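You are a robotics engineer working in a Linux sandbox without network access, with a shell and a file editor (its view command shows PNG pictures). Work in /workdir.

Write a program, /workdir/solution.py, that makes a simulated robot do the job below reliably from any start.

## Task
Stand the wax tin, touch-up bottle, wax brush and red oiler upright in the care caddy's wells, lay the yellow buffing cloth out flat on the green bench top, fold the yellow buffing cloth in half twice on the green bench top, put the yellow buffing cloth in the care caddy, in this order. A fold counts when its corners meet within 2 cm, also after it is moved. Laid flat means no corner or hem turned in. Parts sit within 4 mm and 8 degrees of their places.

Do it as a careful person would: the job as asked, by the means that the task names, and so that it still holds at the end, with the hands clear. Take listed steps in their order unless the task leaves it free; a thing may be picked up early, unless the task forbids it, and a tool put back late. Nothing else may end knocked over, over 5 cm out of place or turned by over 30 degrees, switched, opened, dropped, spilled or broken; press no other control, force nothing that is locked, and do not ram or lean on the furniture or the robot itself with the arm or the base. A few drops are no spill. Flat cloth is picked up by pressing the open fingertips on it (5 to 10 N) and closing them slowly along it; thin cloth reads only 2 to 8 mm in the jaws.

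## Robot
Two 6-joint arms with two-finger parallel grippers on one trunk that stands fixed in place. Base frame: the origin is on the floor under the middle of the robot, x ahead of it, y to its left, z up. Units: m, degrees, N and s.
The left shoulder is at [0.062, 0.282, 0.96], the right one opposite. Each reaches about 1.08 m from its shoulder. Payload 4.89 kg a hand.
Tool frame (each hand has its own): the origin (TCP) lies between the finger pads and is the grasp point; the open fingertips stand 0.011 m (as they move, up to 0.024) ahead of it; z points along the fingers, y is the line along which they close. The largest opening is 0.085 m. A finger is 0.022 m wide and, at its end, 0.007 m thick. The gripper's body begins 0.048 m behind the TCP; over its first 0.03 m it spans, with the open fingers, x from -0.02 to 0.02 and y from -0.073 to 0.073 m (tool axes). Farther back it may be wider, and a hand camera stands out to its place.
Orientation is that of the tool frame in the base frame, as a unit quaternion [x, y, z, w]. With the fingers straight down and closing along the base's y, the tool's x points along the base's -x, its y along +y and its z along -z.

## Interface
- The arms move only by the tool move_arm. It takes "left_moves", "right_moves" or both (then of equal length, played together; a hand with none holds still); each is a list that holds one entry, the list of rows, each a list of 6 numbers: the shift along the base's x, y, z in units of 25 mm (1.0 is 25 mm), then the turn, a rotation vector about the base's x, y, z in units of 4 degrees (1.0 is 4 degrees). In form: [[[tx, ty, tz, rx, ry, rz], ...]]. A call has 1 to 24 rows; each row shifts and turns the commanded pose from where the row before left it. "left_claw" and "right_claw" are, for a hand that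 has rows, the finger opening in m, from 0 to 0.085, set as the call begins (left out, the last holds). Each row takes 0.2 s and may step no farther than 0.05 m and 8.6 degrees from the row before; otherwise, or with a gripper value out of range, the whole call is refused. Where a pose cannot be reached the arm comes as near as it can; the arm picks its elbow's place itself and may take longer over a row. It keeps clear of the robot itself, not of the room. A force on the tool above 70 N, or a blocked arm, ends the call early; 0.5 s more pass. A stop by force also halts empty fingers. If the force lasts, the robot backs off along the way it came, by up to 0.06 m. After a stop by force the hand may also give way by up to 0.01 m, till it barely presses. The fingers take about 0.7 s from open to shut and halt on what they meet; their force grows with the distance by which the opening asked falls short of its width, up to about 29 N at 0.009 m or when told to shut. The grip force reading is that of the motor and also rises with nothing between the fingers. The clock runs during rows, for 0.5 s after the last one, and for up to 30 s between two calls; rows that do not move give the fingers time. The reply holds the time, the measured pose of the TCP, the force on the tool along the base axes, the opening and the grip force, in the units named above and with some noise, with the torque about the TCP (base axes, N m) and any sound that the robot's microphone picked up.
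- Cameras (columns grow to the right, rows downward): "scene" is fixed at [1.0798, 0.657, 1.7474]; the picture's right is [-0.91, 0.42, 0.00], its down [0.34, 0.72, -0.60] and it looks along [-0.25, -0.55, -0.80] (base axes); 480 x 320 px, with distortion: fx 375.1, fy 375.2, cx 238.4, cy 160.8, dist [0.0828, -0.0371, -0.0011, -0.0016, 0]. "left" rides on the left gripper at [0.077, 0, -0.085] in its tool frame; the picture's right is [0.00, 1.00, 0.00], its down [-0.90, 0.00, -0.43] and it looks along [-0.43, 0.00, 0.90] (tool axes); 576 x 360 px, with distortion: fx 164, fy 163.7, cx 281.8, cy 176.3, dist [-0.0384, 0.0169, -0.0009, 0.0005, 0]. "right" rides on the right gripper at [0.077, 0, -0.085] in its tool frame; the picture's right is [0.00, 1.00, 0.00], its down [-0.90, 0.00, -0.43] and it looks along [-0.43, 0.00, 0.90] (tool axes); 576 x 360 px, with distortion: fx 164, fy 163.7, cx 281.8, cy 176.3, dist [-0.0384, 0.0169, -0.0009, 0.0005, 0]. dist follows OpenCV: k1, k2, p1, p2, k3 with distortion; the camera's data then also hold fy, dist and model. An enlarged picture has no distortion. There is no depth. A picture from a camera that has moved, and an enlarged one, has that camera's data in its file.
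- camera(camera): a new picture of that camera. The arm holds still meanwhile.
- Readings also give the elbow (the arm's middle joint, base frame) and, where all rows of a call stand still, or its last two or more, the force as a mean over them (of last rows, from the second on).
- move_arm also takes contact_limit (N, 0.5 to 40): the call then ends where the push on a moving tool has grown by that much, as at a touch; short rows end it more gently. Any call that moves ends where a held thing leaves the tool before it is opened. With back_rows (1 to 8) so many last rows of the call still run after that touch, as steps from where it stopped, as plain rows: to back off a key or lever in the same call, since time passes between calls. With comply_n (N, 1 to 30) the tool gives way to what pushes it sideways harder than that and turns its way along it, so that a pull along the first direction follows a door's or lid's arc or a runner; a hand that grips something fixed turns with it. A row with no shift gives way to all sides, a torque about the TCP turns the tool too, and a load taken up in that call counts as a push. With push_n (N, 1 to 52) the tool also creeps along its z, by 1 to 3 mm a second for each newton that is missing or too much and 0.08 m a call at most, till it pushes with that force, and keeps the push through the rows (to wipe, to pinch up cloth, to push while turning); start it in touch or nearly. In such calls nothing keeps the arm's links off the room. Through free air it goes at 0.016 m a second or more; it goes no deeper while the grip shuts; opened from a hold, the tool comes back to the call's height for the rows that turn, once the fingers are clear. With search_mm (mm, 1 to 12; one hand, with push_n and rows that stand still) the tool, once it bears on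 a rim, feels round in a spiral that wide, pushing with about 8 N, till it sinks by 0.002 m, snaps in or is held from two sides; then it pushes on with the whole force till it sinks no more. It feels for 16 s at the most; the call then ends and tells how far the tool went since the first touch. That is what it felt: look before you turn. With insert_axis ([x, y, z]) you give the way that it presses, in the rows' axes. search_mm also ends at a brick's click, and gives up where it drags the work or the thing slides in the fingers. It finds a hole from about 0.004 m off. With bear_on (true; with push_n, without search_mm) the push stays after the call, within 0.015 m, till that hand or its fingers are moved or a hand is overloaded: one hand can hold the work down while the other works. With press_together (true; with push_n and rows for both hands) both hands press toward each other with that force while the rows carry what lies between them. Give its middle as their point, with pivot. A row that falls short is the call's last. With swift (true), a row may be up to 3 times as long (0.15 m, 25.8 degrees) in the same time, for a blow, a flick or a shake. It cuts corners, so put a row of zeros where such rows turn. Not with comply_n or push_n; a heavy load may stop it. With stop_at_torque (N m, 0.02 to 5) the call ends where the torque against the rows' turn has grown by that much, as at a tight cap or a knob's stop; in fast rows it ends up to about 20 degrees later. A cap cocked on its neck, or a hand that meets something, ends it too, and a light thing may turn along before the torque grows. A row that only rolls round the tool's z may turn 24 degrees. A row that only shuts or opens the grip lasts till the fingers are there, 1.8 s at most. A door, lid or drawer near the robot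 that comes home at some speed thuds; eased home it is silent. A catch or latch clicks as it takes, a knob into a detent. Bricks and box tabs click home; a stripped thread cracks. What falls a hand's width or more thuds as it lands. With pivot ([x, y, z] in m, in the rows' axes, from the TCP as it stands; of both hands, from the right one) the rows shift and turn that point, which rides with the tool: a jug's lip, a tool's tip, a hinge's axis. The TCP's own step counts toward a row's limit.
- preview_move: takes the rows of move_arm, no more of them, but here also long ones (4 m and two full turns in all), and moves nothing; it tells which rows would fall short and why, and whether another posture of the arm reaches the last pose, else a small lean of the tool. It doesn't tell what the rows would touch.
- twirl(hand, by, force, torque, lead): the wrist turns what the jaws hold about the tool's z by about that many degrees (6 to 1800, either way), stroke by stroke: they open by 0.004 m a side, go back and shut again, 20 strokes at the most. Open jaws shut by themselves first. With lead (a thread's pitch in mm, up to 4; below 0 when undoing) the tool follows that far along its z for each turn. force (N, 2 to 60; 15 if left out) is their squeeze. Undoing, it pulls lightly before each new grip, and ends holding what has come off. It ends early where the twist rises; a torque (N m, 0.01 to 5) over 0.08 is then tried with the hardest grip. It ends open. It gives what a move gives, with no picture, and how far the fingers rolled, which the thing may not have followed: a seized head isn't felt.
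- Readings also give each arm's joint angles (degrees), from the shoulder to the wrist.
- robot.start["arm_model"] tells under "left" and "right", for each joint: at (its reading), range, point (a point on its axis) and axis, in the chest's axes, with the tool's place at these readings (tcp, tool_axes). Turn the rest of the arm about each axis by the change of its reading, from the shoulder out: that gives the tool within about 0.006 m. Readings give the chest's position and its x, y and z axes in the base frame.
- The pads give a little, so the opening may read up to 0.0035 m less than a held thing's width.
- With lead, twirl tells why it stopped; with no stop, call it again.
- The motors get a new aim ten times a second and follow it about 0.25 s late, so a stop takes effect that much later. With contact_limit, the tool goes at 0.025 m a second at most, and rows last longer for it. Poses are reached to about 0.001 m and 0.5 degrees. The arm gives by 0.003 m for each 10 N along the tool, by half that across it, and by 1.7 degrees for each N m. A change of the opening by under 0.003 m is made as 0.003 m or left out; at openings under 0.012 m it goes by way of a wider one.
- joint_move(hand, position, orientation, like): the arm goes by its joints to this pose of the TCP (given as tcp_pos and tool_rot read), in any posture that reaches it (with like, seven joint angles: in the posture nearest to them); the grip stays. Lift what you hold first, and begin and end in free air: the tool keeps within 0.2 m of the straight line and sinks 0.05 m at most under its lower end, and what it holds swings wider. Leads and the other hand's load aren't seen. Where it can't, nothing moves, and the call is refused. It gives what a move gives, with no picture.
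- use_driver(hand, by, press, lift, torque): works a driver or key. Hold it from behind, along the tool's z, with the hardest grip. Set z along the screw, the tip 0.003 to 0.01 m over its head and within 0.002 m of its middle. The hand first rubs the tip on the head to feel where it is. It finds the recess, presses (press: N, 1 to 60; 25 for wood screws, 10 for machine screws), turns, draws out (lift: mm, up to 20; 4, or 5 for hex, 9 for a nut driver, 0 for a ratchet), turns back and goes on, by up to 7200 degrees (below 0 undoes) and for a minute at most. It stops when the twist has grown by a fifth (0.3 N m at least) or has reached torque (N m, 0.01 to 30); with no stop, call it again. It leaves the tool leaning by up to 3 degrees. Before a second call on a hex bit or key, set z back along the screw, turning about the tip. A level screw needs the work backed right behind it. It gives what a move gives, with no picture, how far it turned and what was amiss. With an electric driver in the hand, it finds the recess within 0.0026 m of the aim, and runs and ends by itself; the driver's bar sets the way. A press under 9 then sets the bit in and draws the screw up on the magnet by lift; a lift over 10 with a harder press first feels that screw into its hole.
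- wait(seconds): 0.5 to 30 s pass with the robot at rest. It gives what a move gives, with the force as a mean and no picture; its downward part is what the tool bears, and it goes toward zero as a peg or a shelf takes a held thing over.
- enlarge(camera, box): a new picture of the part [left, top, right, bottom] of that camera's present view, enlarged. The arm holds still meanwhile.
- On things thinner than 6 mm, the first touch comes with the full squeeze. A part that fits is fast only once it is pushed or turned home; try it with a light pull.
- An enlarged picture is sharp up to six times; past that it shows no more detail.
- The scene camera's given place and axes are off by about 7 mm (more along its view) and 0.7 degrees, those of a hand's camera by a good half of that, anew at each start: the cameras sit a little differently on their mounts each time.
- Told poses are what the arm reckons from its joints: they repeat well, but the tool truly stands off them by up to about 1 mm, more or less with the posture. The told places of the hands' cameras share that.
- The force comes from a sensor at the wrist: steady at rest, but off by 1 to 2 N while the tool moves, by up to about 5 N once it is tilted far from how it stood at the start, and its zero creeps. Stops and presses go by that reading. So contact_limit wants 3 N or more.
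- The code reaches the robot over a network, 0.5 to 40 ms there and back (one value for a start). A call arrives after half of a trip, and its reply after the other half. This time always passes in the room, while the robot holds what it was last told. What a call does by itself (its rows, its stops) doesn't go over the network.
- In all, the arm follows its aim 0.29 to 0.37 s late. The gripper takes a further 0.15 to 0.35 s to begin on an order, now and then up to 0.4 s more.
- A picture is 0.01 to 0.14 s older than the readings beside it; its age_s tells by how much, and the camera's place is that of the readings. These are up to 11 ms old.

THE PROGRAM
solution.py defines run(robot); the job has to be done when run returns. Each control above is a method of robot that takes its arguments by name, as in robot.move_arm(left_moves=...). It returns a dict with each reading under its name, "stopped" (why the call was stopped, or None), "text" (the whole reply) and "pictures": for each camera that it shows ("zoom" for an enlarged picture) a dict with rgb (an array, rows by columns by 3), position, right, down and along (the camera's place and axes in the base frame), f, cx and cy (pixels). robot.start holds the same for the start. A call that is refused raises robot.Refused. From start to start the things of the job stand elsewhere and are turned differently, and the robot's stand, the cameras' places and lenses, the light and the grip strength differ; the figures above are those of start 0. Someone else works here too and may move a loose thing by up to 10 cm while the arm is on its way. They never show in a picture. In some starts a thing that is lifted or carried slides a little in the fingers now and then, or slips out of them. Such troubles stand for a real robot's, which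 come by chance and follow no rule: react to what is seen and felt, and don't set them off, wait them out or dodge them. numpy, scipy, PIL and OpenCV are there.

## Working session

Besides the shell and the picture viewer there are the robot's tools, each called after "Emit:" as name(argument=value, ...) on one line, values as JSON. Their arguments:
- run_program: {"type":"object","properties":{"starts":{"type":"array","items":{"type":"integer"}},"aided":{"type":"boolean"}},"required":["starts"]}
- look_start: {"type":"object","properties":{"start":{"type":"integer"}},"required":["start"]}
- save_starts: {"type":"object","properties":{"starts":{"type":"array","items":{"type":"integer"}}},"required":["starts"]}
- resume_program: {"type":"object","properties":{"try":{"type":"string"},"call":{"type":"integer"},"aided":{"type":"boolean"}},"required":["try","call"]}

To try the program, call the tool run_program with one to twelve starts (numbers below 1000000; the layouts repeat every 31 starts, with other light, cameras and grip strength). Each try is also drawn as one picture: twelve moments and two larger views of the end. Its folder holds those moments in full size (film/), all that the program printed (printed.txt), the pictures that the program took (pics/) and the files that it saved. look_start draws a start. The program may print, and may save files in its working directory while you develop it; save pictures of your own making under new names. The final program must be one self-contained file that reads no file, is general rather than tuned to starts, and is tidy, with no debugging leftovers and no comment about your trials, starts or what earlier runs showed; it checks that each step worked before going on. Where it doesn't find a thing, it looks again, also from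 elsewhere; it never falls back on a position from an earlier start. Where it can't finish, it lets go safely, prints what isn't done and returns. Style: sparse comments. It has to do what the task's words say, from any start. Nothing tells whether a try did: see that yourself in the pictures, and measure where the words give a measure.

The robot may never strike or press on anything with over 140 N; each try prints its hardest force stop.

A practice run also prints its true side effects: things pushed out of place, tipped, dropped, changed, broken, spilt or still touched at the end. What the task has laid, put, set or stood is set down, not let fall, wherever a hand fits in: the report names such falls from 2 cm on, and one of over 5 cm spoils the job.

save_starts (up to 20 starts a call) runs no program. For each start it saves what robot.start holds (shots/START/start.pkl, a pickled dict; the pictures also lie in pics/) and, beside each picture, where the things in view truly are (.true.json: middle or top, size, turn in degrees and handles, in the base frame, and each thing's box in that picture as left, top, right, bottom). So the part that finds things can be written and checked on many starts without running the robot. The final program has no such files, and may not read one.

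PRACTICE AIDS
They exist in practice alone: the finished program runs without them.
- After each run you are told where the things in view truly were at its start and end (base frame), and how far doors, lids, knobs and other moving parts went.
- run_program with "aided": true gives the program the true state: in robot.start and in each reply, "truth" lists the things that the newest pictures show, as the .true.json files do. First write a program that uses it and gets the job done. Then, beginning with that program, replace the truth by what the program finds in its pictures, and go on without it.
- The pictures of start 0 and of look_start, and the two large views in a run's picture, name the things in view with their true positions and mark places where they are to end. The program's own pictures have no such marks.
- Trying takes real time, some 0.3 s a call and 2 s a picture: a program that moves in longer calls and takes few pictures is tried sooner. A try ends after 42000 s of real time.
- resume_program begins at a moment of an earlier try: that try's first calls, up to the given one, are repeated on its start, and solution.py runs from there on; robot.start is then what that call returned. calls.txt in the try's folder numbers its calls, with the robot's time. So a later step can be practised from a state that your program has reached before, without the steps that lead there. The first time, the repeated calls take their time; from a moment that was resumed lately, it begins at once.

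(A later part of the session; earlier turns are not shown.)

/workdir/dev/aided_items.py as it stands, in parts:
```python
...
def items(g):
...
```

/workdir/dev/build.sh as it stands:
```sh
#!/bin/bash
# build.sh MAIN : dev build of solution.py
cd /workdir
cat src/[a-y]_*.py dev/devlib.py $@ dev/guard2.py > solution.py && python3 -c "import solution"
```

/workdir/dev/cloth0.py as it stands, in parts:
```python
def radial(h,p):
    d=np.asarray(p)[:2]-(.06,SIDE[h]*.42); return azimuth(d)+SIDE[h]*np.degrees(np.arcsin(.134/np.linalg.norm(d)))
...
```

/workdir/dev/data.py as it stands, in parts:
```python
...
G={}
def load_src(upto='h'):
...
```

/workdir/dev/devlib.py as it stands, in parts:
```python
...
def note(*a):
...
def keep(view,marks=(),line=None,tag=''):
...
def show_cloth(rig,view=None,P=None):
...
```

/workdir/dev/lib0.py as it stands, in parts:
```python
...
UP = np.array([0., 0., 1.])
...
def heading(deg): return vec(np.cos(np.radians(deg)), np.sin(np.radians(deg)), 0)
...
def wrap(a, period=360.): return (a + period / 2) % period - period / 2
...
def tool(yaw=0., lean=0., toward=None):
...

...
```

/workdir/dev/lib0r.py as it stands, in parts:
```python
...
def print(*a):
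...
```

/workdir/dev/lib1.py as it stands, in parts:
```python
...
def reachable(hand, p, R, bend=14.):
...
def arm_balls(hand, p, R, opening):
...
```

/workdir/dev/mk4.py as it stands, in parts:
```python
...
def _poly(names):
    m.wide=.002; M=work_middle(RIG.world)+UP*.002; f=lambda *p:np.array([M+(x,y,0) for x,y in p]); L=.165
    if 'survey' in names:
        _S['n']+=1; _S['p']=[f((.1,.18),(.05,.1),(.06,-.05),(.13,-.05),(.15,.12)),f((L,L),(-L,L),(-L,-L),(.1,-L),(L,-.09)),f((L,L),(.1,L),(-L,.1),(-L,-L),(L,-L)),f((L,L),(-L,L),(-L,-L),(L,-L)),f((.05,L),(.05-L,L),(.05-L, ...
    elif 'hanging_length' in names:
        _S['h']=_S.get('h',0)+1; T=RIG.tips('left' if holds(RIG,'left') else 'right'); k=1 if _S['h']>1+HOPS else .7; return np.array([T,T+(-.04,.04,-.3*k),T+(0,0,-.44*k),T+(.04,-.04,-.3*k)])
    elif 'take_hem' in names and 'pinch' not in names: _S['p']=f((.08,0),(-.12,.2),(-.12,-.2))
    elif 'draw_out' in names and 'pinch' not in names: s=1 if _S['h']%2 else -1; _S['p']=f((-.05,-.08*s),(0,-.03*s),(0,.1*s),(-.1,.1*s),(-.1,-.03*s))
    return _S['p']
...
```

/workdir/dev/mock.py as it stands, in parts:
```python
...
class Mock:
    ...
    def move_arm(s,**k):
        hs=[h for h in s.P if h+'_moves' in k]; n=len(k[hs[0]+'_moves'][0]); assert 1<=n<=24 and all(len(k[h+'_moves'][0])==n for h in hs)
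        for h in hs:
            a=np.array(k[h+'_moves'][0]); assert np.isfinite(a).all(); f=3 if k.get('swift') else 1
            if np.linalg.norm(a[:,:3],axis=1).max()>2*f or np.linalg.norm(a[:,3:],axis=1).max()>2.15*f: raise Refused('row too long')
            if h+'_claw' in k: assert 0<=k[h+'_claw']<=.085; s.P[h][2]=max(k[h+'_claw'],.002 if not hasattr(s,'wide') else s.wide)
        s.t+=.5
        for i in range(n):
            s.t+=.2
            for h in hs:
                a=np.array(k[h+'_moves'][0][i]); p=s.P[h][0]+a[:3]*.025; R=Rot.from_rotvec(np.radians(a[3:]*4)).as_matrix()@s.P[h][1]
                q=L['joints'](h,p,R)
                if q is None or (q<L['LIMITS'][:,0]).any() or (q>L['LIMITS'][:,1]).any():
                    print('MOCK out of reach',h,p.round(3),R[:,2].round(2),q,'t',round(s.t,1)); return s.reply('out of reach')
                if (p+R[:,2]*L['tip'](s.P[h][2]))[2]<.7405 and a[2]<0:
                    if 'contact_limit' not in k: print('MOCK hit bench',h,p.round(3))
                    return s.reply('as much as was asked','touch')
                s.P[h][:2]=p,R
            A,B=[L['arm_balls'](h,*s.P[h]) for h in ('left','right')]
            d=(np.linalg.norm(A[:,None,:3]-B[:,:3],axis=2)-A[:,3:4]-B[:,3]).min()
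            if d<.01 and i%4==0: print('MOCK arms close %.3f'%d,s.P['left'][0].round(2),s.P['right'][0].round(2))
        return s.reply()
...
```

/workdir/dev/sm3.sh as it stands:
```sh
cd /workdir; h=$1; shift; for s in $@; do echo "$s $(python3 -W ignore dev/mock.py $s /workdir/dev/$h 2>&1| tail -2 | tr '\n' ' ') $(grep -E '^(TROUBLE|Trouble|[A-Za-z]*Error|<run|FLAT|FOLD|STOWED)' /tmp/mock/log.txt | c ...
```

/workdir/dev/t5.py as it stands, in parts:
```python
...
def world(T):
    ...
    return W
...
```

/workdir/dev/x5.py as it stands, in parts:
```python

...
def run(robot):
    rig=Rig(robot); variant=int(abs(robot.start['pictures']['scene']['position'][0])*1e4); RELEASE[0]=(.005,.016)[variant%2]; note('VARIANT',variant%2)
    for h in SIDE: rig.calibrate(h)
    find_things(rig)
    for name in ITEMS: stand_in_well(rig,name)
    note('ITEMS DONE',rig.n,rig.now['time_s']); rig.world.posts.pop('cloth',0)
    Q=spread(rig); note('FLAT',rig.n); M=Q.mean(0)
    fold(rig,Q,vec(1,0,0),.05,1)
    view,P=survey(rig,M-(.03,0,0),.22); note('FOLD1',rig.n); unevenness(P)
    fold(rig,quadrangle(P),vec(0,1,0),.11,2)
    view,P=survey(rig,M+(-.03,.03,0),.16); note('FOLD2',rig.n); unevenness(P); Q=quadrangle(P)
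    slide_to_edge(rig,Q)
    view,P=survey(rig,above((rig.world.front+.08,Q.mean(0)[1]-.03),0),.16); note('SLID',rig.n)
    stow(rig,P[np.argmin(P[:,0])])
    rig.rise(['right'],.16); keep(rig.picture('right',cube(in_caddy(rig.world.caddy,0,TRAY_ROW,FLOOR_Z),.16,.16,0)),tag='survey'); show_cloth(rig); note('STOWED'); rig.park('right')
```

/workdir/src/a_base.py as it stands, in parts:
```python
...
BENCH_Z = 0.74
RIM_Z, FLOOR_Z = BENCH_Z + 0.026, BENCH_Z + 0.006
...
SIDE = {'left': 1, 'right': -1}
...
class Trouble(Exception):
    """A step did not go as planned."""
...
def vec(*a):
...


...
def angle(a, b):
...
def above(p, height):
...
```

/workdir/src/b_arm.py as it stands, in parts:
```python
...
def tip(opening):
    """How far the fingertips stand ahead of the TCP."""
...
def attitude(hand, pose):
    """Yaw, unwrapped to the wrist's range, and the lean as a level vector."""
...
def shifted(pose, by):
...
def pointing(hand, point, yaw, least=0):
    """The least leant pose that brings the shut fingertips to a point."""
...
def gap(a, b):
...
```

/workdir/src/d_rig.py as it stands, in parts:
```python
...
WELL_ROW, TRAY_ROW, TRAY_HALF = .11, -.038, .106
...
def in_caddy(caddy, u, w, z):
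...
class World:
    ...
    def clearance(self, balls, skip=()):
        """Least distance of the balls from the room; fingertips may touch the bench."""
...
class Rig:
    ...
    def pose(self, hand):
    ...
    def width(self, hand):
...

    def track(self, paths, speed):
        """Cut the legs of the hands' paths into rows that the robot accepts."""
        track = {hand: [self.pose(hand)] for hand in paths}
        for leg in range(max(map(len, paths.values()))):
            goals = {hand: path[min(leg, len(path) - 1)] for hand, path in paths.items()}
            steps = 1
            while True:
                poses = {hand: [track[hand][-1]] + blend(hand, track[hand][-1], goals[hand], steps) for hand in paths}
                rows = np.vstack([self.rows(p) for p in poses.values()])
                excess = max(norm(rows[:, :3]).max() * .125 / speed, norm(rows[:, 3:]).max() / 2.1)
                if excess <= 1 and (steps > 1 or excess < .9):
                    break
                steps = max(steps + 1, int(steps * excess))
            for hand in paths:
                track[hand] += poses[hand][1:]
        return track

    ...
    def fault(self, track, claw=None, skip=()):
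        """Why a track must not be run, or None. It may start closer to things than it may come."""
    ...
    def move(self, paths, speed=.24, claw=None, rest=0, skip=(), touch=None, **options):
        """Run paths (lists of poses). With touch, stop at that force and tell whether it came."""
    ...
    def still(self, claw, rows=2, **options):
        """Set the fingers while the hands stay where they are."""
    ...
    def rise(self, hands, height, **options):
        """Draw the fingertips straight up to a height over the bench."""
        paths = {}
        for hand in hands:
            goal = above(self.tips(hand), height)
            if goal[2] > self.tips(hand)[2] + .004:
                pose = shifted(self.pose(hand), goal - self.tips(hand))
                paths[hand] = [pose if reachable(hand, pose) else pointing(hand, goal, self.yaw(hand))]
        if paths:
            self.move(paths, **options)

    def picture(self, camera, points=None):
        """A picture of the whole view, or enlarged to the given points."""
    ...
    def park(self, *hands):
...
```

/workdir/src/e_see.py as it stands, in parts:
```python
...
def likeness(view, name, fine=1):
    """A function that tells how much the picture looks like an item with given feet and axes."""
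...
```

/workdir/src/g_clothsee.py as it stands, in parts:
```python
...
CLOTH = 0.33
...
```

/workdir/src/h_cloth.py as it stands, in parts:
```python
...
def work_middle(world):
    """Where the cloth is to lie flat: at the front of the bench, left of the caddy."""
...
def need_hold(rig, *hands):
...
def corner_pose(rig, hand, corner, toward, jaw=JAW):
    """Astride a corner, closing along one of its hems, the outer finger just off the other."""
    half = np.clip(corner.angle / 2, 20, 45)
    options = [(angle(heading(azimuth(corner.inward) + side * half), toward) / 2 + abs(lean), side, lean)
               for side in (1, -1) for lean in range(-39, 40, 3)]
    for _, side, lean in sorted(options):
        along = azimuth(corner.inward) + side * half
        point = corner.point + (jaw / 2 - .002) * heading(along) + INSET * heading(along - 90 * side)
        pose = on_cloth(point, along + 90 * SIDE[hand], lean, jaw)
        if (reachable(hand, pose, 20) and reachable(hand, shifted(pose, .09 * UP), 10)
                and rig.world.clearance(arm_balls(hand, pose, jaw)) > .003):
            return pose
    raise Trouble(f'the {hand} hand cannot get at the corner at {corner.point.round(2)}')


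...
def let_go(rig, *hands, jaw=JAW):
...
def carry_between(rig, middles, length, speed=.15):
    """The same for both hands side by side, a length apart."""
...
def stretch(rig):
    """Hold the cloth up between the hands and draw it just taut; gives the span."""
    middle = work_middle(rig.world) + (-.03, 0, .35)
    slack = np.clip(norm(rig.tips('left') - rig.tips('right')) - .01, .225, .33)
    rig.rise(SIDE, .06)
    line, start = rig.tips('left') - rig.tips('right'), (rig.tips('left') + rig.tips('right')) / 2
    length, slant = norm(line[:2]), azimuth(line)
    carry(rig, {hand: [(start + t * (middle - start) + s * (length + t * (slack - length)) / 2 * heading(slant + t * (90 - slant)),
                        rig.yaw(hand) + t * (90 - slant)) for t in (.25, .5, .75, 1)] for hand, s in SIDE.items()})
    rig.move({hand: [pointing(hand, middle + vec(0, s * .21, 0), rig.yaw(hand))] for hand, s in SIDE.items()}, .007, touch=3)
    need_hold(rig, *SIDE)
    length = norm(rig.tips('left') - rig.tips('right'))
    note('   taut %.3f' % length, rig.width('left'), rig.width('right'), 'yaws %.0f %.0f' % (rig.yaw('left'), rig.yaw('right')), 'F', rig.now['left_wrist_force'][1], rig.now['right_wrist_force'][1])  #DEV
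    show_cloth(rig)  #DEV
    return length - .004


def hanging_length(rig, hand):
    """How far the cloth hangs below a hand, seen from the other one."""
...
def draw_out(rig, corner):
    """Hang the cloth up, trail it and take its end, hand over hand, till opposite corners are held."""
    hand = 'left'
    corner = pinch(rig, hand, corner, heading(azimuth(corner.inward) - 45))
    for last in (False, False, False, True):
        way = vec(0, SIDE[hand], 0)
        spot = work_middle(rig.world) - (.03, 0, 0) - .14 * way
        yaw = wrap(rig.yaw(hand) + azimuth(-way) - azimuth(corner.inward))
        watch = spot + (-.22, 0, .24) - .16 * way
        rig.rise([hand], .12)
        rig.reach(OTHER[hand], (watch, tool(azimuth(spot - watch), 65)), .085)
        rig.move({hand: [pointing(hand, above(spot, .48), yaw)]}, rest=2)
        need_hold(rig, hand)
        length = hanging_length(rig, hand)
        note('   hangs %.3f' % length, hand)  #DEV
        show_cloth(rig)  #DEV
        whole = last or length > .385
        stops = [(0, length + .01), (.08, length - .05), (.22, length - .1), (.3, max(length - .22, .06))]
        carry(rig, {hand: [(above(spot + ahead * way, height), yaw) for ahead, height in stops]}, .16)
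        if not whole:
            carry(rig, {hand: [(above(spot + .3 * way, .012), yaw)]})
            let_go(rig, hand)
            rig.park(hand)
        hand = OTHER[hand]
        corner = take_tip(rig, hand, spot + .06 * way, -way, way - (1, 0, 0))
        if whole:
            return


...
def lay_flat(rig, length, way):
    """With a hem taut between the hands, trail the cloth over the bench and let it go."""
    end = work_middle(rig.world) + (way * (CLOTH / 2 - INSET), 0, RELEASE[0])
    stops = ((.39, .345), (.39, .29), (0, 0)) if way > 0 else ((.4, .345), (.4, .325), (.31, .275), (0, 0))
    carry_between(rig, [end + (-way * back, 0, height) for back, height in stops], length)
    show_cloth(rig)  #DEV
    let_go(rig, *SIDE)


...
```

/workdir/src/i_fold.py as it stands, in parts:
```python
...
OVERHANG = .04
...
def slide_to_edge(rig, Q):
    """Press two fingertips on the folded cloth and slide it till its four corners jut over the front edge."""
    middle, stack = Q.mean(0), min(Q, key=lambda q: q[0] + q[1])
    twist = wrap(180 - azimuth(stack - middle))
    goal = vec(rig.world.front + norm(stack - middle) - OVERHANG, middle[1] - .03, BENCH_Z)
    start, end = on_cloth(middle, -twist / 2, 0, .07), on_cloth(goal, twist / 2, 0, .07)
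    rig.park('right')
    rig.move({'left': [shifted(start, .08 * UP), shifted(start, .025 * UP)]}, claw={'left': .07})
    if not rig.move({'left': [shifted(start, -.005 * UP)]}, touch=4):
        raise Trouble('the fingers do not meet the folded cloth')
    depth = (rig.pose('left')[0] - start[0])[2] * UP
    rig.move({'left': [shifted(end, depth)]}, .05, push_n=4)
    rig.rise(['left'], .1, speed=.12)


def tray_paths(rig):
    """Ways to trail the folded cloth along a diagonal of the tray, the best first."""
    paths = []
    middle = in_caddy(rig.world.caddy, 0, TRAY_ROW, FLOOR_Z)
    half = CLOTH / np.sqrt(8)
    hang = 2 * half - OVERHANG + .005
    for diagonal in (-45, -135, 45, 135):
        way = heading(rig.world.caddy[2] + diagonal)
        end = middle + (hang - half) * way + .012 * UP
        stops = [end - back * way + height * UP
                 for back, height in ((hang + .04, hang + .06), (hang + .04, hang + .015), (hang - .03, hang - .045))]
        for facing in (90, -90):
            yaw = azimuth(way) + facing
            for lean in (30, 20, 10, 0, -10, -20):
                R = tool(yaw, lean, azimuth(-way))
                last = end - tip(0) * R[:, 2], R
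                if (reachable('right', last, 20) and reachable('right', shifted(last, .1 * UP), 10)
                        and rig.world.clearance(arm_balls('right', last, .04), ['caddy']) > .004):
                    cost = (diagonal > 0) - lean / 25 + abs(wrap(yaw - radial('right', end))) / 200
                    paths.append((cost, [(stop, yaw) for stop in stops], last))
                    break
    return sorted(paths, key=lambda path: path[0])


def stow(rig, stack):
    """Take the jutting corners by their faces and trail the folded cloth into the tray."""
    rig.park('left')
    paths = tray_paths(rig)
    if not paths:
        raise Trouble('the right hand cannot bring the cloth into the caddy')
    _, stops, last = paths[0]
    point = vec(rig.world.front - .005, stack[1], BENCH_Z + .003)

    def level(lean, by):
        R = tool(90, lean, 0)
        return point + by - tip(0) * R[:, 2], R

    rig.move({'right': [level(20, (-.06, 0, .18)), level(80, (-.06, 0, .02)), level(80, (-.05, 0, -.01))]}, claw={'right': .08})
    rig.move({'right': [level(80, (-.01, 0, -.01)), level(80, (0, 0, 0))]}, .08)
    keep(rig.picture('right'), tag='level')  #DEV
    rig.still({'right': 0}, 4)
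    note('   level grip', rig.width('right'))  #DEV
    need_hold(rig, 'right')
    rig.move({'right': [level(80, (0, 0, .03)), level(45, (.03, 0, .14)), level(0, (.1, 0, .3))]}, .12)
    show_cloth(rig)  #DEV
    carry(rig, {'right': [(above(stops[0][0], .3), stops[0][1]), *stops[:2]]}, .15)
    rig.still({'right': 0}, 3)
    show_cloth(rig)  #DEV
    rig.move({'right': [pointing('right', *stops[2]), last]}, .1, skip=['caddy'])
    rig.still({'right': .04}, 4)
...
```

```bash
cd /workdir; sed -i "s/if (p+R\[:,2\]\*L\['tip'\](s.P\[h\]\[2\]))\[2\]<.7405 and a\[2\]<0:/if (p+R[:,2]*L['tip'](s.P[h][2]))[2]<.7405 and a[2]<0 and R[2,2]<-.5:/" dev/mock.py; cd dev; python3 - <<'E'
from data import *
globals().update(load_src('d'))
for hand,ys in (('right',(-.01,.06,.14)),('left',(.24,.35))):
  for y in ys:
    out=[]
    for z in (.345,.28,.2,.1,.01):
        for x in np.arange(1.15,.8,-.005):
            try: p=pointing(hand,above((x,y),z),0); out.append('%.3f(%d)'%(x,angle(p[1][:,2],-UP))); break
            except Trouble: pass
    print(hand,y,out)
E
```

```text
right -0.01 ['1.060(69)', '1.065(63)', '1.070(63)', '1.060(56)', '1.045(50)']
right 0.06 ['1.030(71)', '1.035(65)', '1.035(60)', '1.030(58)', '1.015(54)']
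right 0.14 ['0.985(69)', '0.990(65)', '0.995(63)', '0.985(56)', '0.970(52)']
left 0.24 ['1.125(67)', '1.130(63)', '1.135(63)', '1.125(56)', '1.115(56)']
left 0.35 ['1.140(71)', '1.145(67)', '1.145(61)', '1.140(58)', '1.125(52)']
```

```bash
cd /workdir; python3 - <<'E'
s=open('src/h_cloth.py').read()
a=s.index("    stops = ((.39, .345)"); b=s.index("    show_cloth(rig)  #DEV\n    let_go(rig, *SIDE)\n\n\ndef hem_pairs")
s=s[:a]+'''    run = .39 if way > 0 else min(np.sqrt(1.065 ** 2 - (end[1] - length / 2 + .42) ** 2) + .06 - end[0], .42)
    stops = ((run, .345), (run, .29), (0, 0)) if way > 0 else ((run, .345), (run, .32), (run - .08, .27), (0, 0))
    carry_between(rig, [end + (-way * back, 0, height) for back, height in stops], length)
'''+s[b:]
open('src/h_cloth.py','w').write(s)
E
sed -i 's/fold(rig,Q,vec(1,0,0),.05,1)/fold(rig,Q,vec(1,0,0),.01,1)/' dev/x5.py; sed -i 's/f((.05,L),(.05-L,L),(.05-L,-L),(.05,-L)),f((.05,.11),(.05-L,.11),(.05-L,.11-L),(.05,.11-L))/f((.01,L),(.01-L,L),(.01-L,-L),(.01,-L)),f((.01,.11),(.01-L,.11),(.01-L,.11-L),(.01,.11-L))/' dev/mk4.py; sed -i 's/M-(.03,0,0),.22/M-(.06,0,0),.22/; s/M+(-.03,.03,0),.16/M+(-.07,.03,0),.16/' dev/x5.py
bash dev/build.sh dev/x5.py; (bash dev/sm3.sh mk4.py 0 1 2 9 13 24 29 6 | sed 's/sim [0-9.]*//')
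```

```text
0   FLAT 132 FOLD1 151 FOLD2 170 <run_path>.Trouble: the right hand would leave its reach at [0.69 0.18 1.07] 
1   FLAT 151 FOLD1 170 FOLD2 189 <run_path>.Trouble: the right hand would leave its reach at [0.68 0.21 1.05] 
2   FLAT 132 FOLD1 151 <run_path>.Trouble: the hands cannot both get at the fold line 
9   FLAT 151 FOLD1 170 FOLD2 189 <run_path>.Trouble: the right hand would leave its reach at [0.69 0.19 1.07] 
13   FLAT 151 FOLD1 170 FOLD2 189 <run_path>.Trouble: the right hand would leave its reach at [0.69 0.2  1.07] 
24   FLAT 132 FOLD1 151 FOLD2 170 <run_path>.Trouble: the right hand would leave its reach at [0.69 0.2  1.07] 
29   FLAT 150 FOLD1 169 FOLD2 188 <run_path>.Trouble: the right hand would leave its reach at [0.74 0.15 1.07] 
6   FLAT 132 FOLD1 151 FOLD2 170 <run_path>.Trouble: the right hand would leave its reach at [0.69 0.2  1.07] 
```

```bash
cd /workdir; python3 - <<'E'
s=open('src/i_fold.py').read()
s=s.replace("level(45, (.03, 0, .14)), level(0, (.1, 0, .3))]}, .12)","level(45, (.03, -.02, .14)), level(20, (.08, -.1, .28))]}, .12)")
open('src/i_fold.py','w').write(s)
E
cat >> dev/mk4.py <<'E'
_lp=line_poses
def line_poses(rig,ends,way,moves,jaw):
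    r=_lp(rig,ends,way,moves,jaw); note('LP',ends[:,:2].round(2).tolist(),{h:(p[0][:2].round(2).tolist(),round(attitude(h,p)[0]),attitude(h,p)[1][:2].round().tolist()) for h,p in r.items()},'gap %.3f'%min(gap(*[arm_balls(h,shifted(p,mv),jaw) for h,p in r.items()]) for mv in moves)); return r
E
bash dev/build.sh dev/x5.py; for s in 0 9 29 2; do bash dev/sm3.sh mk4.py $s | sed 's/sim [0-9.]*//'; grep LP /tmp/mock/log.txt; done
```

```text
0   FLAT 132 FOLD1 151 FOLD2 170 STOWED 
LP [[0.79, 0.03], [0.79, 0.33]] {'left': ([0.79, 0.33], 90, [0.0, 0.0]), 'right': ([0.79, 0.03], 90, [0.0, 0.0])} gap 0.130
LP [[0.78, 0.18], [0.66, 0.18]] {'left': ([0.78, 0.18], 0, [0.0, 0.0]), 'right': ([0.65, 0.18], 0, [36.0, 0.0])} gap 0.021
9   FLAT 151 FOLD1 170 FOLD2 189 STOWED 
LP [[0.79, 0.04], [0.8, 0.34]] {'left': ([0.8, 0.34], 90, [0.0, 0.0]), 'right': ([0.79, 0.04], 90, [0.0, 0.0])} gap 0.128
LP [[0.78, 0.19], [0.66, 0.19]] {'left': ([0.78, 0.19], 0, [0.0, 0.0]), 'right': ([0.66, 0.19], 0, [36.0, -0.0])} gap 0.020
29   FLAT 150 FOLD1 169 FOLD2 188 STOWED 
LP [[0.84, -0.0], [0.84, 0.3]] {'left': ([0.84, 0.3], 90, [0.0, 0.0]), 'right': ([0.84, 0.0], 90, [-0.0, 6.0])} gap 0.139
LP [[0.83, 0.15], [0.71, 0.15]] {'left': ([0.83, 0.15], 0, [0.0, 0.0]), 'right': ([0.71, 0.15], 0, [36.0, 0.0])} gap 0.021
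2   FLAT 132 FOLD1 151 <run_path>.Trouble: the hands cannot both get at the fold line 
LP [[0.85, -0.02], [0.85, 0.28]] {'left': ([0.85, 0.28], -90, [0.0, 0.0]), 'right': ([0.85, -0.02], 90, [0.0, 0.0])} gap 0.165
```

```bash
cd /workdir; sed -i 's/fold(rig,Q,vec(1,0,0),.01,1)/fold(rig,Q,vec(1,0,0),-.01,1)/; s/vec(0,1,0),.11,2/vec(0,1,0),.14,2/; s/M+(-.07,.03,0),.16/M+(-.09,.06,0),.16/' dev/x5.py; sed -i 's/f((.01,L),(.01-L,L),(.01-L,-L),(.01,-L)),f((.01,.11),(.01-L,.11),(.01-L,.11-L),(.01,.11-L))/f((-.01,L),(-.01-L,L),(-.01-L,-L),(-.01,-L)),f((-.01,.14),(-.01-L,.14),(-.01-L,.14-L),(-.01,.14-L))/' dev/mk4.py
sed -i 's/goal = vec(rig.world.front + norm(stack - middle) - OVERHANG, middle\[1\] - .03, BENCH_Z)/goal = vec(rig.world.front + norm(stack - middle) - OVERHANG, work_middle(rig.world)[1] - .04, BENCH_Z)/' src/i_fold.py; sed -i 's/Q.mean(0)\[1\]-.03/work_middle(rig.world)[1]-.04/' dev/x5.py; sed -i 's/f((-.24,0),(-.123,-.117),(-.006,0),(-.123,.117))/f((-.24,-.04),(-.123,-.157),(-.006,-.04),(-.123,.077))/' dev/mk4.py
bash dev/build.sh dev/x5.py; time (bash dev/sm3.sh mk4.py $(seq 0 30) | sed 's/sim [0-9.]*//; s/FLAT [0-9]* FOLD1 [0-9]* FOLD2 [0-9]* STOWED/ok/' | tr -s ' ' | tr '\n' ';')
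```

```text
0 ok ;1 ok ;2 ok ;3 ok ;4 ok ;5 ok ;6 ok ;7 FLAT 151 FOLD1 170 FOLD2 189 <run_path>.Trouble: the right arm would touch something at [ 0.87 -0.49 1.06] ;8 ok ;9 ok ;10 ok ;11 ok ;12 TROUBLE the left hand cannot reach [0.92 0.08 0.86] <run_path>.Trouble: the left hand cannot reach [0.92 0.08 0.86] <run_path>.Trouble: the left hand cannot reach [0.92 0.08 0.88] ;13 ok ;14 ok ;15 ok ;16 ok ;17 ok ;18 FLAT 132 FOLD1 151 FOLD2 170 <run_path>.Trouble: the right arm would touch something at [ 0.86 -0.5 1.06] ;19 ok ;20 TROUBLE the right hand cannot reach [0.76 0.37 1.22] ok ;21 ok ;22 ok ;23 FLAT 151 FOLD1 170 FOLD2 189 <run_path>.Trouble: the right arm would touch something at [ 0.86 -0.51 1.06] ;24 ok ;25 ok ;26 ok ;27 ok ;28 FLAT 132 FOLD1 151 FOLD2 170 <run_path>.Trouble: the right arm would touch something at [ 0.87 -0.38 0.81] ;29 ok ;30 ok ;
real	1m41.291s
user	1m31.639s
sys	0m6.474s
```

```bash
cd /workdir; python3 - <<'E'
s=open('src/h_cloth.py').read()
s=s.replace("spot = work_middle(rig.world) - (.03, 0, 0) - .14 * way","spot = above((rig.world.front + .15, min(work_middle(rig.world)[1] - .14 * SIDE[hand], .32)), 0)")
s=s.replace("reachable(hand, shifted(pose, .09 * UP), 10)\n                and rig.world","reachable(hand, shifted(pose, .125 * UP), 12)\n                and rig.world")
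open('src/h_cloth.py','w').write(s)
s=open('src/d_rig.py').read()
s=s.replace("paths[hand] = [pose if reachable(hand, pose) else pointing(hand, goal, self.yaw(hand))]","paths[hand] = [pose if reachable(hand, pose, 9, 2) else pointing(hand, goal, self.yaw(hand))]")
open('src/d_rig.py','w').write(s)
s=open('src/i_fold.py').read()
a=s.index("def tray_paths"); 
s=s[:a]+'''def tray_path(rig, start):
    """The best way from a pose to trail the hanging cloth along a diagonal of the tray and draw back."""
    middle = in_caddy(rig.world.caddy, 0, TRAY_ROW, FLOOR_Z)
    half = CLOTH / np.sqrt(8)
    hang = 2 * half - OVERHANG + .005
    options = [((diagonal > 0) - lean / 25 + abs(wrap(yaw + facing - radial('right', middle))) / 200, yaw, facing, lean)
               for diagonal in (-45, -135, 45, 135) for yaw in [rig.world.caddy[2] + diagonal]
               for facing in (90, -90) for lean in range(-20, 31, 10)]
    for _, yaw, facing, lean in sorted(options):
        way, R = heading(yaw), tool(yaw + facing, lean, yaw + 180)
        end = middle + (hang - half) * way + .012 * UP
        last = end - tip(0) * R[:, 2], R
        if not reachable('right', last, 20) or rig.world.clearance(arm_balls('right', last, .04), ['caddy']) < .004:
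            continue
        try:
            path = [pointing('right', end - back * way + height * UP, yaw + facing)
                    for back, height in ((hang + .04, .28), (hang + .04, hang + .015), (hang - .03, hang - .045))]
        except Trouble:
            continue
        path += [last, shifted(last, .02 * way + .04 * UP), shifted(last, .11 * UP)]
        if not rig.fault(rig.track({'right': path}, .24, {'right': start}), {'right': .04}, ['caddy']):
            return path
    raise Trouble('the right hand cannot bring the cloth into the caddy')


def stow(rig, stack):
    """Take the jutting corners by their faces and trail the folded cloth into the tray."""
    def level(lean, *by):
        R = tool(90, lean, 0)
        return vec(rig.world.front - .005, stack[1], BENCH_Z + .003) + by - tip(0) * R[:, 2], R

    rig.park('left')
    lift = [level(80, 0, 0, .03), level(45, .03, -.02, .14), level(20, .08, -.1, .28)]
    path = tray_path(rig, lift[-1])
    rig.move({'right': [level(20, -.06, 0, .18), level(80, -.06, 0, .02), level(80, -.05, 0, -.01)]}, claw={'right': .08})
    rig.move({'right': [level(80, -.01, 0, -.01), level(80, 0, 0, 0)]}, .08)
    keep(rig.picture('right'), tag='level')  #DEV
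    rig.still({'right': 0}, 4)
    note('   level grip', rig.width('right'))  #DEV
    need_hold(rig, 'right')
    rig.move({'right': lift}, .12)
    show_cloth(rig)  #DEV
    rig.move({'right': path[:2]}, .15, rest=3)
    show_cloth(rig)  #DEV
    need_hold(rig, 'right')
    rig.move({'right': path[2:4]}, .1, skip=['caddy'])
    rig.still({'right': .04}, 4)
    rig.move({'right': path[4:]}, .1, skip=['caddy'])
'''
open('src/i_fold.py','w').write(s)
s=open('src/d_rig.py').read()
s=s.replace('''    def track(self, paths, speed):''','''    def track(self, paths, speed, starts=None):''').replace("track = {hand: [self.pose(hand)] for hand in paths}","track = {hand: [starts[hand] if starts else self.pose(hand)] for hand in paths}")
open('src/d_rig.py','w').write(s)
E
bash dev/build.sh dev/x5.py; (bash dev/sm3.sh mk4.py 7 12 18 20 23 28 2 0 3 5| sed 's/sim [0-9.]*//; s/FLAT [0-9]* FOLD1 [0-9]* FOLD2 [0-9]* STOWED/ok/' | tr -s ' ' | tr '\n' ';'); cd dev; python3 -W ignore t13.py | awk '{print $1,$(NF-5),$(NF-4),$(NF-3),$(NF-2)}' | tr '\n' ';'
```

```text
7 ok ;12 ok ;18 ok ;20 ok ;23 ok ;28 ok ;2 ok ;0 ok ;3 ok ;5 ok ;32/d01 1.9/0.63 1.7/0.65 2.4/0.55 1.4/0.55;32/d28 2.1/0.50 2.7/0.60 1.5/0.63 4.3/0.44;34/d01 0.9/0.69 0.6/0.52 1.3/0.67 0.5/0.55;34/d22 1.6/0.66 1.1/0.63 2.6/0.61 2.1/0.64;35/d01 8.0/0.52 6.3/0.49 3.6/0.46 6.3/0.47;35/d22 3.8/0.55 2.0/0.43 2.5/0.73 0.6/0.48;37/d01 1.4/0.61 0.5/0.51 1.2/0.60 1.7/0.36;37/d22 1.5/0.48 4.9/0.42 1.0/0.49 1.1/0.59;39/d01 1.4/0.56 4.0/0.51 3.5/0.61 2.2/0.53;39/d26 2.2/0.35 6.0/0.51 2.7/0.54 4.5/0.49;41/d01 2.3/0.50 0.4/0.60 1.1/0.61 1.6/0.54;41/d08 2.0/0.49 0.5/0.59 1.6/0.59 1.6/0.54;41/d16 2.0/0.49 0.8/0.60 3.2/0.68 1.1/0.55;41/d35 1.1/0.61 1.6/0.55 3.5/0.69 4.5/0.60;43/d01 0.5/0.65 1.6/0.62 2.7/0.58 536.9/0.31;43/d22 3.1/0.52 3.5/0.49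 4.8/0.70 4.0/0.56;44/d01 2.4/0.51 1.8/0.57 2.9/0.54 2.7/0.62;44/d22 1.9/0.47 2.0/0.46 2.8/0.69 1.6/0.49;45/d01 1.8/0.57 1.6/0.52 2.0/0.58 1.9/0.57;45/d08 1.7/0.58 1.1/0.52 1.5/0.57 2.4/0.56;45/d29 0.5/0.77 3.5/0.46 2.0/0.43 2.6/0.65;46/d01 1.9/0.55 1.6/0.55 0.0/0.61 3.2/0.52;46/d22 3.5/0.27 2.5/0.43 0.2/0.65 4.0/0.45;48/d01 4.2/0.59 1.7/0.51 3.6/0.55 2.5/0.55;48/d22 1.4/0.56 2.1/0.45 2.3/0.52 4.6/0.58;49/d01 3.7/0.49 1.9/0.52 0.7/0.57 0.7/0.51;49/d22 0.3/0.70 1.7/0.61 1.4/0.54 1.7/0.69;
```

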